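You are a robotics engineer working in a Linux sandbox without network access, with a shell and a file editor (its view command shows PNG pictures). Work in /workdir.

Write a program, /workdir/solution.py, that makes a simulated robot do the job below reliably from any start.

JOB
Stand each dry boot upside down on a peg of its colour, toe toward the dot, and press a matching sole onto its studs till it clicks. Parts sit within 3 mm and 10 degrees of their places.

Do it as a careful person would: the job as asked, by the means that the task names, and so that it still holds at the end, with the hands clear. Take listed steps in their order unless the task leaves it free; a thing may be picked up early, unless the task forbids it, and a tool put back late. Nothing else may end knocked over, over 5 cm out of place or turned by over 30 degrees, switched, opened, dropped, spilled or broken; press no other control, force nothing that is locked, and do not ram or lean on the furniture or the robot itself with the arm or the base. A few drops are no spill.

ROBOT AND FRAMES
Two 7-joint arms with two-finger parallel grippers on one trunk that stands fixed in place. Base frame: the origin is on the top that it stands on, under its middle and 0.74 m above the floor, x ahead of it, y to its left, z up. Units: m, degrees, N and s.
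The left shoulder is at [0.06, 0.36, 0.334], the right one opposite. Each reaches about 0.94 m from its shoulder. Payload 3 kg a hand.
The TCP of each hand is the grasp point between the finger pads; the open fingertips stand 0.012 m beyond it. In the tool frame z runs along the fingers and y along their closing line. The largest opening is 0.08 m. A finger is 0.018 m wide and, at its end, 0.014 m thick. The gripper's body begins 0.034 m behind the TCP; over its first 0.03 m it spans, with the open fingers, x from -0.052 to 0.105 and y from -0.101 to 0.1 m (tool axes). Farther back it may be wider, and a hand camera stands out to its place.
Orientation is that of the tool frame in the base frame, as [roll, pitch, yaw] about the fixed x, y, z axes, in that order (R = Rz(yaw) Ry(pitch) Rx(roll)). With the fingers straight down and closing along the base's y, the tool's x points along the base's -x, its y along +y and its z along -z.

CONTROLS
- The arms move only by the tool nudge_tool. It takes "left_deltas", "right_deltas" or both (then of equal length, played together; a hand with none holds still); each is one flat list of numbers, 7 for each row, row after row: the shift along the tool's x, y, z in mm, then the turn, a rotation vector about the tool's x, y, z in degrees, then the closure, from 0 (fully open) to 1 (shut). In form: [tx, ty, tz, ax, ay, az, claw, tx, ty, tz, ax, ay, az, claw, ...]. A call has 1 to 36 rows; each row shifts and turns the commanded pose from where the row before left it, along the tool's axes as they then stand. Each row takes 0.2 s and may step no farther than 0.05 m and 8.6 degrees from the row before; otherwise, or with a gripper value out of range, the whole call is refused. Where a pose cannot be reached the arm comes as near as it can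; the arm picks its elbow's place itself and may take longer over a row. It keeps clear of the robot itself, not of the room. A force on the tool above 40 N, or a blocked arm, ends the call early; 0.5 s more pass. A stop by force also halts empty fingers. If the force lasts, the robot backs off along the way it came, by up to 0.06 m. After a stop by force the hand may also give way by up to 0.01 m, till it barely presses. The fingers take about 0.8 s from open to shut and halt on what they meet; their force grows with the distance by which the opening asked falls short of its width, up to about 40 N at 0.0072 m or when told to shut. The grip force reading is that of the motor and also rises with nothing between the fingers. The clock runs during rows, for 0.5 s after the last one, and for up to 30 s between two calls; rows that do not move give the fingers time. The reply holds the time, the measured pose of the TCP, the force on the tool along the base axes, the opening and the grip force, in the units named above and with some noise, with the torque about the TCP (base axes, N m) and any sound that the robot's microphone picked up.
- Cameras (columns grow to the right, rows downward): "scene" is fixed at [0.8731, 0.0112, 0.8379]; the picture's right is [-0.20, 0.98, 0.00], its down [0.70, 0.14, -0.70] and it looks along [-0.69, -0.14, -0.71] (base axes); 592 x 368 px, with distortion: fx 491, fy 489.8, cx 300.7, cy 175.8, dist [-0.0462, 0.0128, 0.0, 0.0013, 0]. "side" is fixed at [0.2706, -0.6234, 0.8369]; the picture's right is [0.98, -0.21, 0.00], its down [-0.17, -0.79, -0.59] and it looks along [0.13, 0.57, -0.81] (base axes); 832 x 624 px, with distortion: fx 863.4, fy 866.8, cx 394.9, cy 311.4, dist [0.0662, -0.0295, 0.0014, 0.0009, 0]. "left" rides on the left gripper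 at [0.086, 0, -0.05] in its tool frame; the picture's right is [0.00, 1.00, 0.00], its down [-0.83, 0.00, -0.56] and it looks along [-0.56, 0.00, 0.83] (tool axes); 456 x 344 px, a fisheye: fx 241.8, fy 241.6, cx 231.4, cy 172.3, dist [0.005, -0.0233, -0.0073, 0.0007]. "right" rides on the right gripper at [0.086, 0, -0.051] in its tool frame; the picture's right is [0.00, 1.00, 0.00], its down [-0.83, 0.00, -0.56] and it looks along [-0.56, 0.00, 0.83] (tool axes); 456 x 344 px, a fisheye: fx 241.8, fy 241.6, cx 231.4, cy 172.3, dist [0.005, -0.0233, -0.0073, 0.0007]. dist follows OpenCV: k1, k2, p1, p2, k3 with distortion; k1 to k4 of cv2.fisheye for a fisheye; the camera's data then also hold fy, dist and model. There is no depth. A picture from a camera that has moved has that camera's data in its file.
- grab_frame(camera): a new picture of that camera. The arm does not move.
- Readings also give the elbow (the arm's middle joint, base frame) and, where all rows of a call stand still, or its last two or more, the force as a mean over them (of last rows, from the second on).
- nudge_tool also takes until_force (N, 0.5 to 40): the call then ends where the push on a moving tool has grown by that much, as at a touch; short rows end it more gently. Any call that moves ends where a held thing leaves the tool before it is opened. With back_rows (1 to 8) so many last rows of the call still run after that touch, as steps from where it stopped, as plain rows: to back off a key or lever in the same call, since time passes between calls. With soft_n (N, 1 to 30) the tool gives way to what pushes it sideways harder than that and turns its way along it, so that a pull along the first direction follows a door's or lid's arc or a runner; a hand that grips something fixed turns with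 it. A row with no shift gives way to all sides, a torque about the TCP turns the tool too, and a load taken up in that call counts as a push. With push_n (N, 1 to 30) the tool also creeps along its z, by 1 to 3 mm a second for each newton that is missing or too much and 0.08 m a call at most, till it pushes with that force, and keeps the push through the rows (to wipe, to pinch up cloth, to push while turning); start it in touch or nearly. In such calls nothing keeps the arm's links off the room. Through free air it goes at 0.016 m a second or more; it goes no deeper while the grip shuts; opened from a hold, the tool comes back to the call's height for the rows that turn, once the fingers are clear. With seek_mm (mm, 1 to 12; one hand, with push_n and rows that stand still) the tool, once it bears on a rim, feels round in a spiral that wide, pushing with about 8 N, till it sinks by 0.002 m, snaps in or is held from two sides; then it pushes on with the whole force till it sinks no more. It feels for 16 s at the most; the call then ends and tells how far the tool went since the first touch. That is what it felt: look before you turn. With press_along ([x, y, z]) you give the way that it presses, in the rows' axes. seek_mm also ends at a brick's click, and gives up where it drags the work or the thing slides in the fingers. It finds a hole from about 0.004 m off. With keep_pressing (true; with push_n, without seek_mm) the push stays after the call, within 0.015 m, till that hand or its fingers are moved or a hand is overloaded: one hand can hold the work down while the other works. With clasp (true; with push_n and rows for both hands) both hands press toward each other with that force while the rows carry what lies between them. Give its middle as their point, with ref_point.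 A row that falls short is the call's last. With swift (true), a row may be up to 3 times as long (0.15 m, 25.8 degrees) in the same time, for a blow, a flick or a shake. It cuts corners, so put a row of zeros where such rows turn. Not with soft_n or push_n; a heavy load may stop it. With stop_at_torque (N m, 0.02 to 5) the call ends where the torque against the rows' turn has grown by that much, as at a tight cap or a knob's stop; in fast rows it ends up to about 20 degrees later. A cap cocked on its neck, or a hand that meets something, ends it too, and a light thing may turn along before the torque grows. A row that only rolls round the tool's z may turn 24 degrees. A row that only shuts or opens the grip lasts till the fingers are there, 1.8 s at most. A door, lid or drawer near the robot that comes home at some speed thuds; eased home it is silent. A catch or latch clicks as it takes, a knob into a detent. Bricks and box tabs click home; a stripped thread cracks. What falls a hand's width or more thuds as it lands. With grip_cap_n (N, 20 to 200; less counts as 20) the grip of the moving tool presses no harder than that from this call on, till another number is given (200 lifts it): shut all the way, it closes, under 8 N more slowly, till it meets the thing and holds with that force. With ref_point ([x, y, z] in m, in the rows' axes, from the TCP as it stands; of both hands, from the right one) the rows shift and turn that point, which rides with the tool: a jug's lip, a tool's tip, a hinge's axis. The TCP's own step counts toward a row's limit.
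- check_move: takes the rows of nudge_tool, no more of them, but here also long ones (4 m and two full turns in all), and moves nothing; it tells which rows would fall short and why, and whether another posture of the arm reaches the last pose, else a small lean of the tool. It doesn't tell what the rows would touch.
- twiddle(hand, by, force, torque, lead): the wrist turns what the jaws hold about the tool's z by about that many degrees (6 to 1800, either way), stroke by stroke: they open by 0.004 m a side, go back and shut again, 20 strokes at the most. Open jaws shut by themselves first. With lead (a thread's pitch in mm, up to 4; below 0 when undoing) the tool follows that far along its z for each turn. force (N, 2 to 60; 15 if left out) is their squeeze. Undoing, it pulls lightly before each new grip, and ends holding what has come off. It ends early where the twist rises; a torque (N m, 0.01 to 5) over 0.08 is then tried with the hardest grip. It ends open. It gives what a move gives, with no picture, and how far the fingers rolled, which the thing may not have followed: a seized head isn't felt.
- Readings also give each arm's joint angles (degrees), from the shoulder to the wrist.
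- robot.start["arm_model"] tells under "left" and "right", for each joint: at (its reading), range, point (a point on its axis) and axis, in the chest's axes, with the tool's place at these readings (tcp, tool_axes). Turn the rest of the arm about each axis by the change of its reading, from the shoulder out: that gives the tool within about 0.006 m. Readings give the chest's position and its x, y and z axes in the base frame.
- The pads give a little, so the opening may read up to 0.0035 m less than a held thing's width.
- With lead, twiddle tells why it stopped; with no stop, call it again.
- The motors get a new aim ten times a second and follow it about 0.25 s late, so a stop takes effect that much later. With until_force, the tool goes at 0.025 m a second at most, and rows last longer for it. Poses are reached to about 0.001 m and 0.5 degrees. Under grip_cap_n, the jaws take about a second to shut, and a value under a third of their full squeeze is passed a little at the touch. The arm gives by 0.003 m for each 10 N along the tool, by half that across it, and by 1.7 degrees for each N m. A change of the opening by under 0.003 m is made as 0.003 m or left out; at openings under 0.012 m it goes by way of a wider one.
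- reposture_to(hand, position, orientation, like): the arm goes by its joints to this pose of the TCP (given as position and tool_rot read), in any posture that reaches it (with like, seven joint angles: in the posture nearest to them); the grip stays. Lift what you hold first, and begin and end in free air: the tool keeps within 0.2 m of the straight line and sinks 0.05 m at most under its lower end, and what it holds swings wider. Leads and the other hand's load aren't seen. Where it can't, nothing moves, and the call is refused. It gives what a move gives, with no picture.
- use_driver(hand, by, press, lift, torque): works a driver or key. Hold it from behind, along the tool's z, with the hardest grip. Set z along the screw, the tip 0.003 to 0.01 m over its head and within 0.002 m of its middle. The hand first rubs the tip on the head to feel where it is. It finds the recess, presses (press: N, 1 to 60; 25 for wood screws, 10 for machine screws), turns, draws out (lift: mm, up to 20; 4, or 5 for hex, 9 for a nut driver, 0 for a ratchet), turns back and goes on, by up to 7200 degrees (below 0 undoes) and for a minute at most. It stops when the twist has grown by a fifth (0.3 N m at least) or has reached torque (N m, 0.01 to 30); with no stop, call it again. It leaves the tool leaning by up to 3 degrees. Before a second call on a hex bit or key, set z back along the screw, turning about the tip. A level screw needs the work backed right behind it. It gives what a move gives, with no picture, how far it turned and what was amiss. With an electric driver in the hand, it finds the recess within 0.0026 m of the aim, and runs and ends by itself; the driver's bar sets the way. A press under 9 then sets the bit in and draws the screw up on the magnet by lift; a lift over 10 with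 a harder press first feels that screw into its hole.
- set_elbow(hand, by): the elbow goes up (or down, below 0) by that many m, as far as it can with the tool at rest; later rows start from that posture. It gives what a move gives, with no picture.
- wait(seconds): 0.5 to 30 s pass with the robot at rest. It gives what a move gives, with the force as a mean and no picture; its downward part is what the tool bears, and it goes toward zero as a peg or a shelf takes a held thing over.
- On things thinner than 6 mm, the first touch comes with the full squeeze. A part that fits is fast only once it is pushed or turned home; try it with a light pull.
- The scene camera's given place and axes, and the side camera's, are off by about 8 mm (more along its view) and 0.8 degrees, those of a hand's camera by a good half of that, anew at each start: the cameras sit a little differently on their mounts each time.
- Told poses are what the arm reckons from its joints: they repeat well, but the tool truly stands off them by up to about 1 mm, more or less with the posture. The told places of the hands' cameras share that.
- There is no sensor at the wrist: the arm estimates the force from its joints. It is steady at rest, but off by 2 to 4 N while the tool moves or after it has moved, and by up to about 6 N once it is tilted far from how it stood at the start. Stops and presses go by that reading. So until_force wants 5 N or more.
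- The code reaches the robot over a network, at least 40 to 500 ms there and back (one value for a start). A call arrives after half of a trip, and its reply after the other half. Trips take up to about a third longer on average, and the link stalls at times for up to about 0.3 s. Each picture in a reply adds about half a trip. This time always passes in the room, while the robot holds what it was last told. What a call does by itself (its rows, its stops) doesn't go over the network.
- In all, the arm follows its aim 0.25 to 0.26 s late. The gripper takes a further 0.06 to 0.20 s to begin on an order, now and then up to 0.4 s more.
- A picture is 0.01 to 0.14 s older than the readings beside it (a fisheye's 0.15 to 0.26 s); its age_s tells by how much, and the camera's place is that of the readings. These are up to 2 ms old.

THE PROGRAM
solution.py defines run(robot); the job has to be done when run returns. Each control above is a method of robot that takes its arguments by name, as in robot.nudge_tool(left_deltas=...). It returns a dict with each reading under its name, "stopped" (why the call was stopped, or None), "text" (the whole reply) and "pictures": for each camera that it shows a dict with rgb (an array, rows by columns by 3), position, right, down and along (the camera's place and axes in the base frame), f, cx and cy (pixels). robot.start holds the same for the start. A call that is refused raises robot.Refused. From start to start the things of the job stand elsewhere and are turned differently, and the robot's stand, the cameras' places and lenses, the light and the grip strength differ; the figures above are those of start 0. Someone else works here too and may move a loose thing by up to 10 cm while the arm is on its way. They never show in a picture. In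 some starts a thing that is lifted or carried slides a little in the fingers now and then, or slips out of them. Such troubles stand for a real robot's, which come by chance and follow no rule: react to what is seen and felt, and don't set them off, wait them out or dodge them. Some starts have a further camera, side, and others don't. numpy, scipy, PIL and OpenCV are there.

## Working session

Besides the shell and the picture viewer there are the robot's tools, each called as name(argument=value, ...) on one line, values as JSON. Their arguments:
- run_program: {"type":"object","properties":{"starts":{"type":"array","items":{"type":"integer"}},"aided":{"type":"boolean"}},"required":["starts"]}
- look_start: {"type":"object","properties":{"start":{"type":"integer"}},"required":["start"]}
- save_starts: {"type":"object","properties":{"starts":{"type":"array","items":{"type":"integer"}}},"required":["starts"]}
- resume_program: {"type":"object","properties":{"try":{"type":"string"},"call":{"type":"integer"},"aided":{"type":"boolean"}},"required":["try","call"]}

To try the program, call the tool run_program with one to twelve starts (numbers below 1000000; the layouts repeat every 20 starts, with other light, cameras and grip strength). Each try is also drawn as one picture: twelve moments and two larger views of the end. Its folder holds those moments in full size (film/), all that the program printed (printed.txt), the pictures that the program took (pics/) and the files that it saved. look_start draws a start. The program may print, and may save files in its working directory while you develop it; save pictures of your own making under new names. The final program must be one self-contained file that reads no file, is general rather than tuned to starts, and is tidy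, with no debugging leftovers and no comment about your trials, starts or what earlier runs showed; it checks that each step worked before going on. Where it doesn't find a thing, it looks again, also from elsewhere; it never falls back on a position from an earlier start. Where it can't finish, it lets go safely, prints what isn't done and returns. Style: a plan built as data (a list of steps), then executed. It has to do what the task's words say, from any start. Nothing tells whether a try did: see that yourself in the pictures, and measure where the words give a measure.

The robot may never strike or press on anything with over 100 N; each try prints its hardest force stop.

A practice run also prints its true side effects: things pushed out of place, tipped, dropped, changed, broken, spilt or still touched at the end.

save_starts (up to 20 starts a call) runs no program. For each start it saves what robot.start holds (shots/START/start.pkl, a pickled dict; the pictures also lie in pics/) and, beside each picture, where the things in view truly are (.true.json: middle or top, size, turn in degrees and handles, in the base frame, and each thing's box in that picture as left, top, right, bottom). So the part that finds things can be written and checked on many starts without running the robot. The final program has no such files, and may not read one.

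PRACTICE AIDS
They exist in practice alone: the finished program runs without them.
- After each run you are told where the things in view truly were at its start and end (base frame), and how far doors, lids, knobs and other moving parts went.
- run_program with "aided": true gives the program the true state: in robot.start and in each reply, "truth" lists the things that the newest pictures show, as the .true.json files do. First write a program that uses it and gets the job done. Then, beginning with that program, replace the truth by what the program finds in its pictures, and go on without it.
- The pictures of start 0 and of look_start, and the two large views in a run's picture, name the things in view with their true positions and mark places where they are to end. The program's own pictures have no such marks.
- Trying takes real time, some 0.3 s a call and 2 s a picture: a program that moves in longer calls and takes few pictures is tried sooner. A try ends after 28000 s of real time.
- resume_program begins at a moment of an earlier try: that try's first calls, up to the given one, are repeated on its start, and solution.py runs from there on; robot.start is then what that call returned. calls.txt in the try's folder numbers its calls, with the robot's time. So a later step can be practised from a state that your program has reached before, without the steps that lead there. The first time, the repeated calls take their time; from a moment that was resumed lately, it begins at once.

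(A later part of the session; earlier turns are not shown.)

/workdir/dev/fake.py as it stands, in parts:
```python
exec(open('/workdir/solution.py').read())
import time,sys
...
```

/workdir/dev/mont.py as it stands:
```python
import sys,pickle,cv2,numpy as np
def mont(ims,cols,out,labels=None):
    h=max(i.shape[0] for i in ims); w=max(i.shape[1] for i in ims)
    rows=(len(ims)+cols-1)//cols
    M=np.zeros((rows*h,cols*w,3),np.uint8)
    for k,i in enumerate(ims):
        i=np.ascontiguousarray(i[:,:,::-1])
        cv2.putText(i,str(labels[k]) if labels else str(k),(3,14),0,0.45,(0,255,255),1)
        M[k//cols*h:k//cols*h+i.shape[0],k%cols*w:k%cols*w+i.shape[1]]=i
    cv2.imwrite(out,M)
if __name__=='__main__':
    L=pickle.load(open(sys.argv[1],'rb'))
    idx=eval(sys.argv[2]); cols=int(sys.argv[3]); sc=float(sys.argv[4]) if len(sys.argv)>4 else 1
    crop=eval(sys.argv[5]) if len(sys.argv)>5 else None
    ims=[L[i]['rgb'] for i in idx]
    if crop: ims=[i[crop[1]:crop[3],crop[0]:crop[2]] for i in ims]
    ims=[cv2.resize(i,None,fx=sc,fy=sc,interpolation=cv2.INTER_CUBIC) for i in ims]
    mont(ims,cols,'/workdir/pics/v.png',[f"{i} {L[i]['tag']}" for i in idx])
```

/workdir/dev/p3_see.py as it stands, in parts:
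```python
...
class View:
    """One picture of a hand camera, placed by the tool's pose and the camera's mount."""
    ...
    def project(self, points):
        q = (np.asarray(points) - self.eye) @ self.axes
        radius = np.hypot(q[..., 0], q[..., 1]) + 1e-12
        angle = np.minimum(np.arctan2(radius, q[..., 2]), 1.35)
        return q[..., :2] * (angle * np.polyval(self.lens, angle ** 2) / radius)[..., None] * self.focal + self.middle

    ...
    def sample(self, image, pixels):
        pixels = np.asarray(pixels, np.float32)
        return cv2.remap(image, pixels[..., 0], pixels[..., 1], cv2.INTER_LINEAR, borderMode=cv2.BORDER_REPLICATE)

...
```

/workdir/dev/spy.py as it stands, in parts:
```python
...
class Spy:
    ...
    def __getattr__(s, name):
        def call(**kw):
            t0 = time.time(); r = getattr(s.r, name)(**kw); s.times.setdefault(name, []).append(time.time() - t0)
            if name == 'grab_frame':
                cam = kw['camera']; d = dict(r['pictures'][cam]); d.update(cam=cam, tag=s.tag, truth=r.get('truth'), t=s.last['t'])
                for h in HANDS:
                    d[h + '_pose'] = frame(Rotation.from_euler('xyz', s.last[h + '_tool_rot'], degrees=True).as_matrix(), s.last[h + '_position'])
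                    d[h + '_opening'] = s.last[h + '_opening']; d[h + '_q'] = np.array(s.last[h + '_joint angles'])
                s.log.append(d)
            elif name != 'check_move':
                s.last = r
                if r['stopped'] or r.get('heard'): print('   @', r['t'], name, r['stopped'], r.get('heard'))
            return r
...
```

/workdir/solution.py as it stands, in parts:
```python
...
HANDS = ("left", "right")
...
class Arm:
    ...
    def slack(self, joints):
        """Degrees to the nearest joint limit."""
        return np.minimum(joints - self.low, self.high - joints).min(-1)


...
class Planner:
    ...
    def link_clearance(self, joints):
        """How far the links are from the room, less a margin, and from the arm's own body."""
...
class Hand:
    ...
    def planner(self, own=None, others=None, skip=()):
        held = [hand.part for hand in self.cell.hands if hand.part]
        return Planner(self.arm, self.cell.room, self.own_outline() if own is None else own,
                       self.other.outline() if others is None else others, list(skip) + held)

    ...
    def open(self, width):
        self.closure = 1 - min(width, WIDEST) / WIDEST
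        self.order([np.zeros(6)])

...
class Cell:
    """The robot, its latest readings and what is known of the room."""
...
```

run_program(starts=[7,0,1,10,13,16], aided=true)

```text
start 7: the program ran to its end; ended at 152 s after 113 calls; force stops 0; side effects: none; picture: runs/010_start7/film.png
truly, at the start (base frame, m): dry blue boot middle [0.222, -0.304, 0.02], turned 17.0 degrees; dry blue boot middle [0.316, 0.038, 0.02], turned -120.0 degrees; dry pink boot middle [0.318, -0.236, 0.018], turned 66.0 degrees; dry pink boot middle [0.228, 0.103, 0.018], turned 106.0 degrees; large black sole middle [0.311, -0.167, 0.015], turned 81.0 degrees; large black sole middle [0.123, -0.152, 0.006], turned -126.0 degrees; small brown sole middle [0.313, -0.069, 0.015], turned -123.0 degrees; small brown sole middle [0.203, -0.421, 0.006], turned -110.0 degrees; small work board middle [0.275, -0.1, 0.005], turned 90.0 degrees; peg block middle [0.227, -0.1, 0.04], turned 90.0 degrees; clay doughnut middle [0.11, -0.68, 0.009], turned -90.0 degrees
truly, at the end (base frame, m): dry blue boot middle [0.222, -0.304, 0.02], turned 17.0 degrees; dry blue boot middle [0.316, 0.038, 0.02], turned -120.0 degrees; dry pink boot middle [0.318, -0.236, 0.018], turned 66.0 degrees; dry pink boot middle [0.228, 0.103, 0.018], turned 106.0 degrees; large black sole middle [0.311, -0.167, 0.015], turned 81.0 degrees; large black sole middle [0.123, -0.152, 0.006], turned -126.0 degrees; small brown sole middle [0.313, -0.069, 0.015], turned -123.0 degrees; small brown sole middle [0.203, -0.421, 0.006], turned -110.0 degrees; small work board middle [0.275, -0.1, 0.005], turned 90.0 degrees; peg block middle [0.227, -0.1, 0.04], turned 90.0 degrees
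8 parts seen
a view was left out: reposture_to was refused: it found no way there; nothing moved
no view right part dry blue boot
a view was left out: reposture_to was refused: it found no way there; nothing moved
no view right part small brown sole
a view was left out: reposture_to was refused: it found no way there; nothing moved
no view right part small brown sole
times {'reposture_to': (44, 1.89), 'wait': (33, 0.93), 'grab_frame': (33, 1.08)}

start 0: the program ran to its end; ended at 163 s after 122 calls; force stops 0; side effects: none; picture: runs/010_start0/film.png
truly, at the start (base frame, m): dry blue boot middle [0.222, -0.254, 0.02], turned 17.0 degrees; dry blue boot middle [0.316, 0.088, 0.02], turned -120.0 degrees; dry pink boot middle [0.318, -0.186, 0.018], turned 66.0 degrees; dry pink boot middle [0.228, 0.153, 0.018], turned 106.0 degrees; large black sole middle [0.119, 0.052, 0.006], turned -173.0 degrees; large black sole middle [0.406, -0.088, 0.006], turned 121.0 degrees; small brown sole middle [0.343, 0.25, 0.006], turned -23.0 degrees; small brown sole middle [0.123, -0.217, 0.006], turned 94.0 degrees
truly, at the end (base frame, m): dry blue boot middle [0.222, -0.254, 0.02], turned 17.0 degrees; dry blue boot middle [0.316, 0.088, 0.02], turned -120.0 degrees; dry pink boot middle [0.318, -0.186, 0.018], turned 66.0 degrees; dry pink boot middle [0.228, 0.153, 0.018], turned 106.0 degrees; large black sole middle [0.119, 0.052, 0.006], turned -173.0 degrees; large black sole middle [0.406, -0.088, 0.006], turned 121.0 degrees; small brown sole middle [0.343, 0.25, 0.006], turned -23.0 degrees; small brown sole middle [0.123, -0.217, 0.006], turned 94.0 degrees; small work board middle [0.275, -0.05, 0.005], turned 90.0 degrees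; peg block middle [0.227, -0.05, 0.04], turned 90.0 degrees
8 parts seen
a view was left out: reposture_to was refused: it found no way there; nothing moved
no view right part dry blue boot
a view was left out: reposture_to was refused: it found no way there; nothing moved
no view right part small brown sole
times {'reposture_to': (52, 1.69), 'wait': (34, 0.91), 'grab_frame': (34, 0.95)}

start 1: the program ran to its end; ended at 160 s after 112 calls; force stops 0; side effects: none; picture: runs/010_start1/film.png
truly, at the start (base frame, m): dry blue boot middle [0.322, -0.254, 0.02], turned 17.0 degrees; dry blue boot middle [0.416, 0.088, 0.02], turned -120.0 degrees; dry pink boot middle [0.418, -0.186, 0.018], turned 66.0 degrees; dry pink boot middle [0.328, 0.153, 0.018], turned 107.0 degrees; large black sole middle [0.416, -0.067, 0.015], turned 148.0 degrees; large black sole middle [0.266, -0.184, 0.012], turned 47.0 degrees; small brown sole middle [0.216, -0.063, 0.006], turned 69.0 degrees; small brown sole middle [0.199, -0.316, 0.006], turned -83.0 degrees; small work board middle [0.375, -0.05, 0.005], turned 90.0 degrees; clay doughnut middle [0.21, -0.63, 0.009], turned -90.0 degrees; peg block middle [0.327, -0.05, 0.04], turned 90.0 degrees
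truly, at the end (base frame, m): dry blue boot middle [0.322, -0.254, 0.02], turned 17.0 degrees; dry blue boot middle [0.416, 0.088, 0.02], turned -120.0 degrees; dry pink boot middle [0.418, -0.186, 0.018], turned 66.0 degrees; dry pink boot middle [0.328, 0.153, 0.018], turned 107.0 degrees; large black sole middle [0.416, -0.067, 0.015], turned 148.0 degrees; large black sole middle [0.266, -0.184, 0.012], turned 47.0 degrees; small brown sole middle [0.216, -0.063, 0.006], turned 69.0 degrees; small brown sole middle [0.199, -0.316, 0.006], turned -83.0 degrees; peg block middle [0.327, -0.05, 0.04], turned 90.0 degrees; small work board middle [0.375, -0.05, 0.005], turned 90.0 degrees; clay doughnut middle [0.21, -0.63, 0.009], turned -90.0 degrees
8 parts seen
a view was left out: reposture_to was refused: it found no way there; nothing moved
no view right part small brown sole
a view was left out: reposture_to was refused: it found no way there; nothing moved
no view right part small brown sole
times {'reposture_to': (42, 1.84), 'wait': (34, 0.95), 'grab_frame': (34, 1.11)}

start 10: the program ran to its end; ended at 215 s after 119 calls; force stops 0; side effects: none; picture: runs/010_start10/film.png
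truly, at the start (base frame, m): dry blue boot middle [0.172, -0.154, 0.02], turned 17.0 degrees; dry blue boot middle [0.266, 0.188, 0.02], turned -120.0 degrees; dry pink boot middle [0.268, -0.086, 0.018], turned 66.0 degrees; dry pink boot middle [0.178, 0.253, 0.018], turned 106.0 degrees; large black sole middle [0.283, -0.019, 0.015], turned 80.0 degrees; large black sole middle [0.192, -0.275, 0.006], turned -169.0 degrees; small brown sole middle [0.091, 0.151, 0.006], turned 9.0 degrees; small brown sole middle [0.27, 0.09, 0.015], turned 38.0 degrees; small work board middle [0.225, 0.05, 0.005], turned 90.0 degrees
truly, at the end (base frame, m): dry blue boot middle [0.172, -0.154, 0.02], turned 17.0 degrees; dry blue boot middle [0.266, 0.188, 0.02], turned -120.0 degrees; dry pink boot middle [0.268, -0.086, 0.018], turned 66.0 degrees; dry pink boot middle [0.178, 0.253, 0.018], turned 106.0 degrees; large black sole middle [0.283, -0.019, 0.015], turned 80.0 degrees; large black sole middle [0.192, -0.275, 0.006], turned -169.0 degrees; small brown sole middle [0.091, 0.151, 0.006], turned 9.0 degrees; small brown sole middle [0.27, 0.09, 0.015], turned 38.0 degrees; small work board middle [0.225, 0.05, 0.005], turned 90.0 degrees; peg block middle [0.177, 0.05, 0.04], turned 90.0 degrees
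8 parts seen
a view was left out: reposture_to was refused: it found no way there; nothing moved
no view right part large black sole
a view was left out: reposture_to was refused: it found no way there; nothing moved
no view left part dry pink boot
a view was left out: reposture_to was refused: it found no way there; nothing moved
no view left part dry pink boot
times {'reposture_to': (50, 2.15), 'wait': (33, 1.19), 'grab_frame': (33, 1.18)}

start 13: the program ran to its end; ended at 177 s after 114 calls; force stops 0; side effects: none; picture: runs/010_start13/film.png
truly, at the start (base frame, m): dry blue boot middle [0.222, -0.104, 0.02], turned 17.0 degrees; dry blue boot middle [0.316, 0.238, 0.02], turned -120.0 degrees; dry pink boot middle [0.318, -0.036, 0.018], turned 66.0 degrees; dry pink boot middle [0.228, 0.303, 0.018], turned 106.0 degrees; large black sole middle [0.221, 0.227, 0.015], turned 109.0 degrees; large black sole middle [0.107, -0.195, 0.006], turned 167.0 degrees; small brown sole middle [0.36, 0.034, 0.015], turned -104.0 degrees; small brown sole middle [0.421, -0.126, 0.006], turned 166.0 degrees
truly, at the end (base frame, m): dry blue boot middle [0.222, -0.104, 0.02], turned 17.0 degrees; dry blue boot middle [0.316, 0.238, 0.02], turned -120.0 degrees; dry pink boot middle [0.318, -0.036, 0.018], turned 66.0 degrees; dry pink boot middle [0.228, 0.303, 0.018], turned 106.0 degrees; large black sole middle [0.221, 0.227, 0.015], turned 109.0 degrees; large black sole middle [0.107, -0.195, 0.006], turned 167.0 degrees; small brown sole middle [0.36, 0.034, 0.015], turned -104.0 degrees; small brown sole middle [0.421, -0.126, 0.006], turned 166.0 degrees; peg block middle [0.227, 0.1, 0.04], turned 90.0 degrees; small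 work board middle [0.275, 0.1, 0.005], turned 90.0 degrees
8 parts seen
a view was left out: reposture_to was refused: it found no way there; nothing moved
no view right part large black sole
a view was left out: reposture_to was refused: it found no way there; nothing moved
no view left part dry pink boot
times {'reposture_to': (44, 1.86), 'wait': (34, 1.06), 'grab_frame': (34, 1.04)}

start 16: the program ran to its end; ended at 177 s after 114 calls; force stops 0; side effects: none; picture: runs/010_start16/film.png
truly, at the start (base frame, m): dry blue boot middle [0.222, -0.154, 0.02], turned 17.0 degrees; dry blue boot middle [0.316, 0.188, 0.02], turned -120.0 degrees; dry pink boot middle [0.318, -0.086, 0.018], turned 66.0 degrees; dry pink boot middle [0.228, 0.253, 0.018], turned 107.0 degrees; large black sole middle [0.1, 0.235, 0.006], turned 124.0 degrees; large black sole middle [0.415, 0.021, 0.006], turned 110.0 degrees; small brown sole middle [0.39, 0.169, 0.01], turned -138.0 degrees; small brown sole middle [0.148, 0.038, 0.006], turned 102.0 degrees
truly, at the end (base frame, m): dry blue boot middle [0.222, -0.154, 0.02], turned 17.0 degrees; dry blue boot middle [0.316, 0.188, 0.02], turned -120.0 degrees; dry pink boot middle [0.318, -0.086, 0.018], turned 66.0 degrees; dry pink boot middle [0.228, 0.253, 0.018], turned 107.0 degrees; large black sole middle [0.1, 0.235, 0.006], turned 124.0 degrees; large black sole middle [0.415, 0.021, 0.006], turned 110.0 degrees; small brown sole middle [0.39, 0.169, 0.01], turned -138.0 degrees; small brown sole middle [0.148, 0.038, 0.006], turned 102.0 degrees; small work board middle [0.275, 0.05, 0.005], turned 90.0 degrees; peg block middle [0.227, 0.05, 0.04], turned 90.0 degrees
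8 parts seen
a view was left out: reposture_to was refused: it found no way there; nothing moved
no view left part large black sole
no view left part large black sole
times {'reposture_to': (45, 1.99), 'wait': (34, 1.07), 'grab_frame': (34, 1.45)}
```

```bash
cd /workdir; ls runs/010_start7; grep -n -i refus runs/010_start7/calls.txt | head; cat > dev/a2.py <<'E'
exec(open('/workdir/solution.py').read())
import sys
for n in (7,0,1,10,13,16):
    D=pickle.load(open(f'runs/010_start{n}/log.pkl','rb')); L=D['log']
    cell=Cell(type('R',(),{'start':D['start']})())
    for d in L:
        h=cell.hands[HANDS.index(d['cam'])]; q=d[d['cam']+'_q']
        o,own=h.planner().link_clearance(q[None])
        if own[0]<0.012 or h.arm.slack(q)<5: print(n,d['cam'],d['tag'],q.round(),d[d['cam']+'_pose'][:3,3].round(3),'own',own.round(3))
E
python3 dev/a2.py
```

```text
calls.txt
film
film.png
log.pkl
pics
printed.txt
solution.py
7 right cal [ 70. -16. -20. 170. -27.  26. -86.] [ 0.256 -0.103  0.143] own [0.086]
7 right part dry blue boot [ 80. -21. -80. 170. -25.  47.  28.] [ 0.259 -0.304  0.084] own [0.049]
0 right part small brown sole [-12. -24.  90. 170.  40.  49. -25.] [ 0.142 -0.184  0.07 ] own [0.054]
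10 right part large black sole [126.  33. -88. 170.  57.  60. -22.] [ 0.23  -0.275  0.07 ] own [0.056]
13 right part dry blue boot [ 58.   0.   1. 170.  -6.  12. -36.] [ 0.219 -0.089  0.077] own [0.105]
13 right part large black sole [  6.  -5.  67. 170.  15.  42.  -2.] [ 0.126 -0.162  0.07 ] own [0.065]
13 left cal [ 52. -16.   1. 170. -13.  27. -75.] [0.254 0.106 0.143] own [0.098]
13 left part dry pink boot [ 12.  -5.   1. 170.   9.  44.   5.] [0.266 0.303 0.082] own [0.117]
```

```bash
cd /workdir; python3 - <<'E'
s=open('dev/spy.py').read()
s=s.replace("t0 = time.time(); r = getattr(s.r, name)(**kw); s.times","""t0 = time.time()
            try: r = getattr(s.r, name)(**kw)
            except s.r.Refused as e:
                if 'hand' in kw: print('   @REFUSED', kw['hand'], np.round(s.last[kw['hand'] + '_joint angles']).tolist(), np.round(kw['like']).tolist(), np.round(kw['position'], 3))
                raise
            s.times""")
open('dev/spy.py','w').write(s)
import pickle,sys
sys.path.insert(0,'dev')
from mont import mont
ims=[];lab=[]
for n in (7,0,1,10,13,16):
    L=pickle.load(open(f'runs/010_start{n}/log.pkl','rb'))['log']
    for i in ((0,4) if n%2 else (1,5)): ims.append(L[i]['rgb']); lab.append(f'{n}:{i}')
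mont(ims,4,'pics/v.png',lab)
E
```

```text
(no output)
```

View /workdir/pics/v.png

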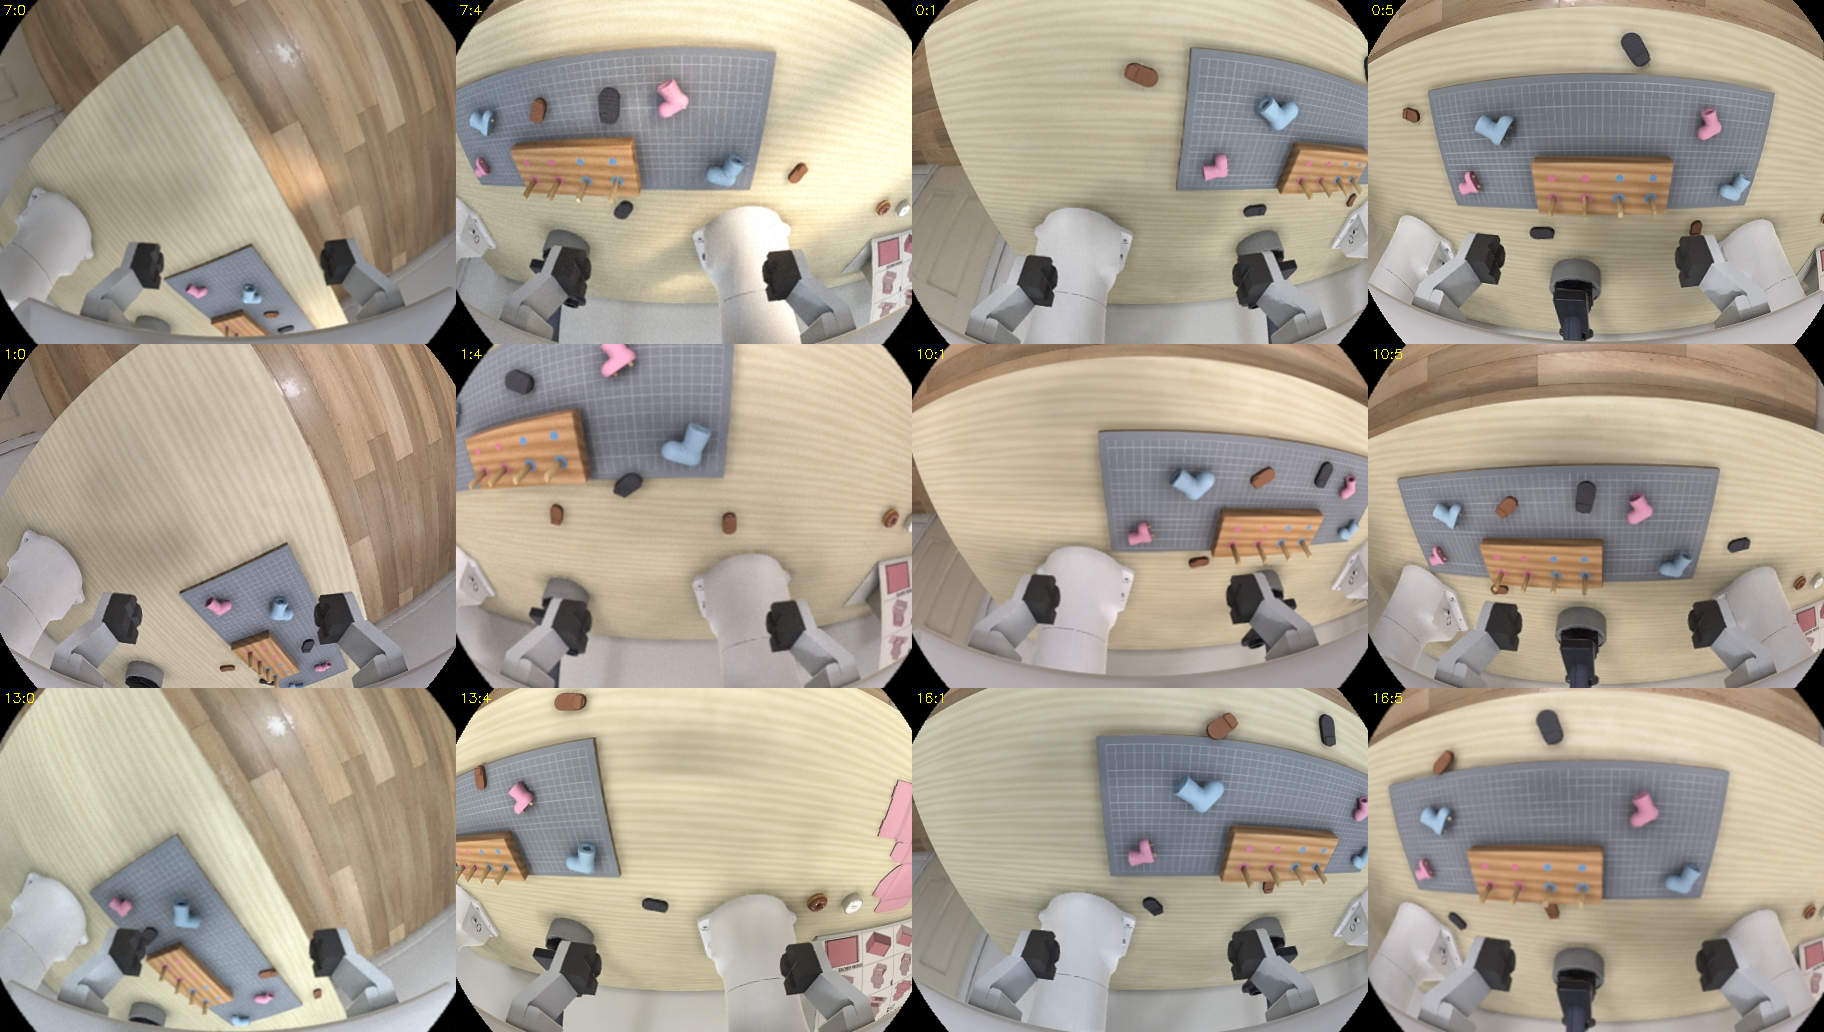

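```bash
cd /workdir; cat > dev/data.py <<'E'
import glob,os,sys
P="p1_geom p2_arm p3_see p4_fit p5_room p6_hand p7_find".split()
exec(''.join(open(f'/workdir/dev/{p}.py').read() for p in P if os.path.exists(f'/workdir/dev/{p}.py')))
import pickle,time
sys.path.insert(0,'/workdir/dev')
from mont import mont
np.set_printoptions(precision=4, suppress=True, linewidth=170)
def load(run):
    D=pickle.load(open(f'/workdir/runs/{run}/log.pkl','rb')); L=D['log']
    cell=Cell(type('R',(),{'start':D['start']})())
    truth={}
    for d in L:
        h=cell.hands[HANDS.index(d['cam'])]
        v=View(d,d[d['cam']+'_pose'],d[d['cam']+'_opening'],h.mount,h.white); v.tag=d['tag']; v.cam=d['cam']; v.d=d; d['view']=v
        for t in d['truth'] or []: truth[(t['name'],round(t['centre'][0],2),round(t['centre'][1],2))]=t
    return cell,[d['view'] for d in L],list(truth.values())
E
cat > dev/a3.py <<'E'
exec(open('/workdir/dev/data.py').read())
for n in (7,0,1,10,13,16):
    cell,V,T=load(f'010_start{n}')
    blk=np.array([t for t in T if t['name']=='peg block'][0]['centre'])
    for cam in HANDS:
        S={}
        for v in V:
            if v.cam!=cam: continue
            r,b,l=v.tints
            def at(P):
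                px=v.project(np.array(P)); ok=(v.sample(v.free,px[None])[0]>0)&(px[:,0]>0)&(px[:,0]<455)&(px[:,1]>0)&(px[:,1]<343)
                if ok.sum()<0.5*len(P): return None
                return [np.median(v.sample(c,px[None])[0][ok]) for c in (r,b,l)]
            g=np.mgrid[-1:1:5j,-1:1:5j].reshape(2,-1).T
            items=[('mat',np.c_[blk[:2]+[0.1,0]+g*[0.03,0.1],np.full(25,0.009)]),('block',np.c_[blk[:2]+g*[0.03,0.07],np.full(25,0.034)]),('table',np.c_[blk[:2]+[0.18,0]+g*[0.02,0.15],np.zeros(25)])]
            items+=[(t['name'].split()[1],np.array(t['centre'])+np.c_[g*0.003,np.full(25,0.003)]) for t in T if ('boot' in t['name'] or 'sole' in t['name']) and np.linalg.norm(v.eye-t['centre'])<0.25]
            for k,Pp in items:
                x=at(Pp)
                if x: S.setdefault(k,[]).append(x)
        w=np.median(S['mat'],0)
        print(n,cam,'mat',w.round(2),'sd',np.std(S['mat'],0).round(2),' | '.join(f"{k} {(np.median(S[k],0)-w).round(2)}" for k in ('table','block','blue','pink','black','brown') if k in S))
E
python3 dev/a3.py
```

```text
7 left mat [-0.02  0.06  4.85] sd [0.01 0.   0.15] table [ 0.06 -0.2   0.45] | block [ 0.26 -0.34  0.02] | blue [-0.16  0.08  0.22] | pink [0.32 0.09 0.28] | black [ 0.04 -0.01 -0.27] | brown [ 0.37 -0.29 -0.33]
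7 right mat [-0.03  0.05  4.95] sd [0.01 0.01 0.07] table [ 0.06 -0.19  0.37] | block [ 0.25 -0.34 -0.01] | blue [-0.16  0.08 -0.  ] | pink [0.24 0.05 0.1 ] | black [ 0.04  0.01 -0.63] | brown [ 0.37 -0.29 -0.35]
0 left mat [-0.04  0.06  5.  ] sd [0.   0.   0.08] table [ 0.08 -0.2   0.31] | block [ 0.28 -0.37 -0.11] | blue [-0.13  0.06  0.28] | pink [0.4  0.1  0.12] | black [ 0.03  0.02 -0.92] | brown [ 0.38 -0.31 -0.54]
0 right mat [-0.03  0.05  4.86] sd [0.   0.   0.15] table [ 0.09 -0.2   0.39] | block [ 0.28 -0.36 -0.03] | blue [-0.14  0.06  0.29] | pink [0.37 0.09 0.06] | black [ 0.04  0.02 -0.71] | brown [ 0.39 -0.32 -0.69]
1 left mat [-0.02  0.1   4.91] sd [0.   0.   0.08] table [ 0.08 -0.2   0.37] | block [ 0.28 -0.36 -0.06] | blue [-0.13  0.05  0.28] | pink [0.4  0.1  0.23] | black [ 0.04  0.02 -0.68] | brown [ 0.39 -0.32 -0.46]
1 right mat [-0.    0.07  4.97] sd [0.   0.   0.11] table [ 0.08 -0.2   0.36] | block [ 0.27 -0.35 -0.01] | blue [-0.14  0.06  0.23] | pink [0.38 0.09 0.16] | black [ 0.04  0.02 -0.77] | brown [ 0.39 -0.31 -0.48]
10 left mat [0.   0.05 4.95] sd [0.   0.   0.11] table [ 0.07 -0.2   0.39] | block [ 0.27 -0.35 -0.03] | blue [-0.14  0.06  0.11] | pink [0.35 0.09 0.3 ] | black [ 0.04  0.02 -0.5 ] | brown [ 0.38 -0.3  -0.44]
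10 right mat [-0.01  0.05  4.93] sd [0.  0.  0.1] table [ 0.07 -0.2   0.37] | block [ 0.27 -0.35 -0.1 ] | blue [-0.14  0.07  0.13] | pink [0.37 0.09 0.18] | black [ 0.04  0.02 -0.66] | brown [ 0.38 -0.3  -0.4 ]
13 left mat [-0.07  0.08  5.03] sd [0.   0.   0.06] table [ 0.08 -0.2   0.39] | block [ 0.27 -0.35 -0.05] | blue [-0.13  0.06  0.17] | pink [0.38 0.1  0.18] | black [ 0.03  0.03 -0.83] | brown [ 0.37 -0.3  -0.26]
13 right mat [-0.03  0.03  5.01] sd [0.  0.  0.1] table [ 0.08 -0.2   0.35] | block [ 0.28 -0.36 -0.05] | blue [-0.14  0.07  0.2 ] | pink [0.39 0.1  0.02] | black [ 0.04  0.02 -0.84] | brown [ 0.38 -0.3  -0.37]
16 left mat [-0.06  0.09  4.95] sd [0.   0.   0.08] table [ 0.08 -0.2   0.36] | block [ 0.28 -0.37 -0.09] | blue [-0.14  0.07  0.11] | pink [0.39 0.09 0.18] | black [ 0.04  0.02 -0.58] | brown [ 0.39 -0.3  -0.53]
16 right mat [-0.01  0.06  4.97] sd [0.   0.   0.09] table [ 0.07 -0.2   0.32] | block [ 0.27 -0.34 -0.05] | blue [-0.14  0.07  0.27] | pink [ 0.41  0.11 -0.16] | black [ 0.03  0.03 -0.78] | brown [ 0.39 -0.31 -0.63]
```

```bash
cd /workdir; cat > dev/a4.py <<'E'
exec(open('/workdir/dev/data.py').read())
ims=[];lab=[]
for n in (7,0,1,10,13,16):
    cell,V,T=load(f'010_start{n}')
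    for i,v in enumerate(V):
        if 'sole' in v.tag:
            t=min([t for t in T if t['name']==v.tag[5:]],key=lambda t:np.linalg.norm(v.project(t['centre'])-v.middle))
            c=v.project(t['centre'])
            im=cv2.getRectSubPix(v.rgb,(110,110),tuple(map(float,c)))
            im=cv2.resize((255*(im/255)**0.8).astype(np.uint8),None,fx=2,fy=2,interpolation=cv2.INTER_CUBIC)
            a=math.radians(t['yaw']-90); p=(v.project(np.array(t['centre'])+0.028*np.array([math.cos(a),math.sin(a),0]))-c)*2+110
            cv2.circle(im,tuple(p.astype(int).tolist()),3,(0,255,0),-1)
            ims.append(im); lab.append(f'{n}:{i}')
mont(ims,8,'pics/v.png',lab)
E
python3 dev/a4.py
```

```text
(no output)
```

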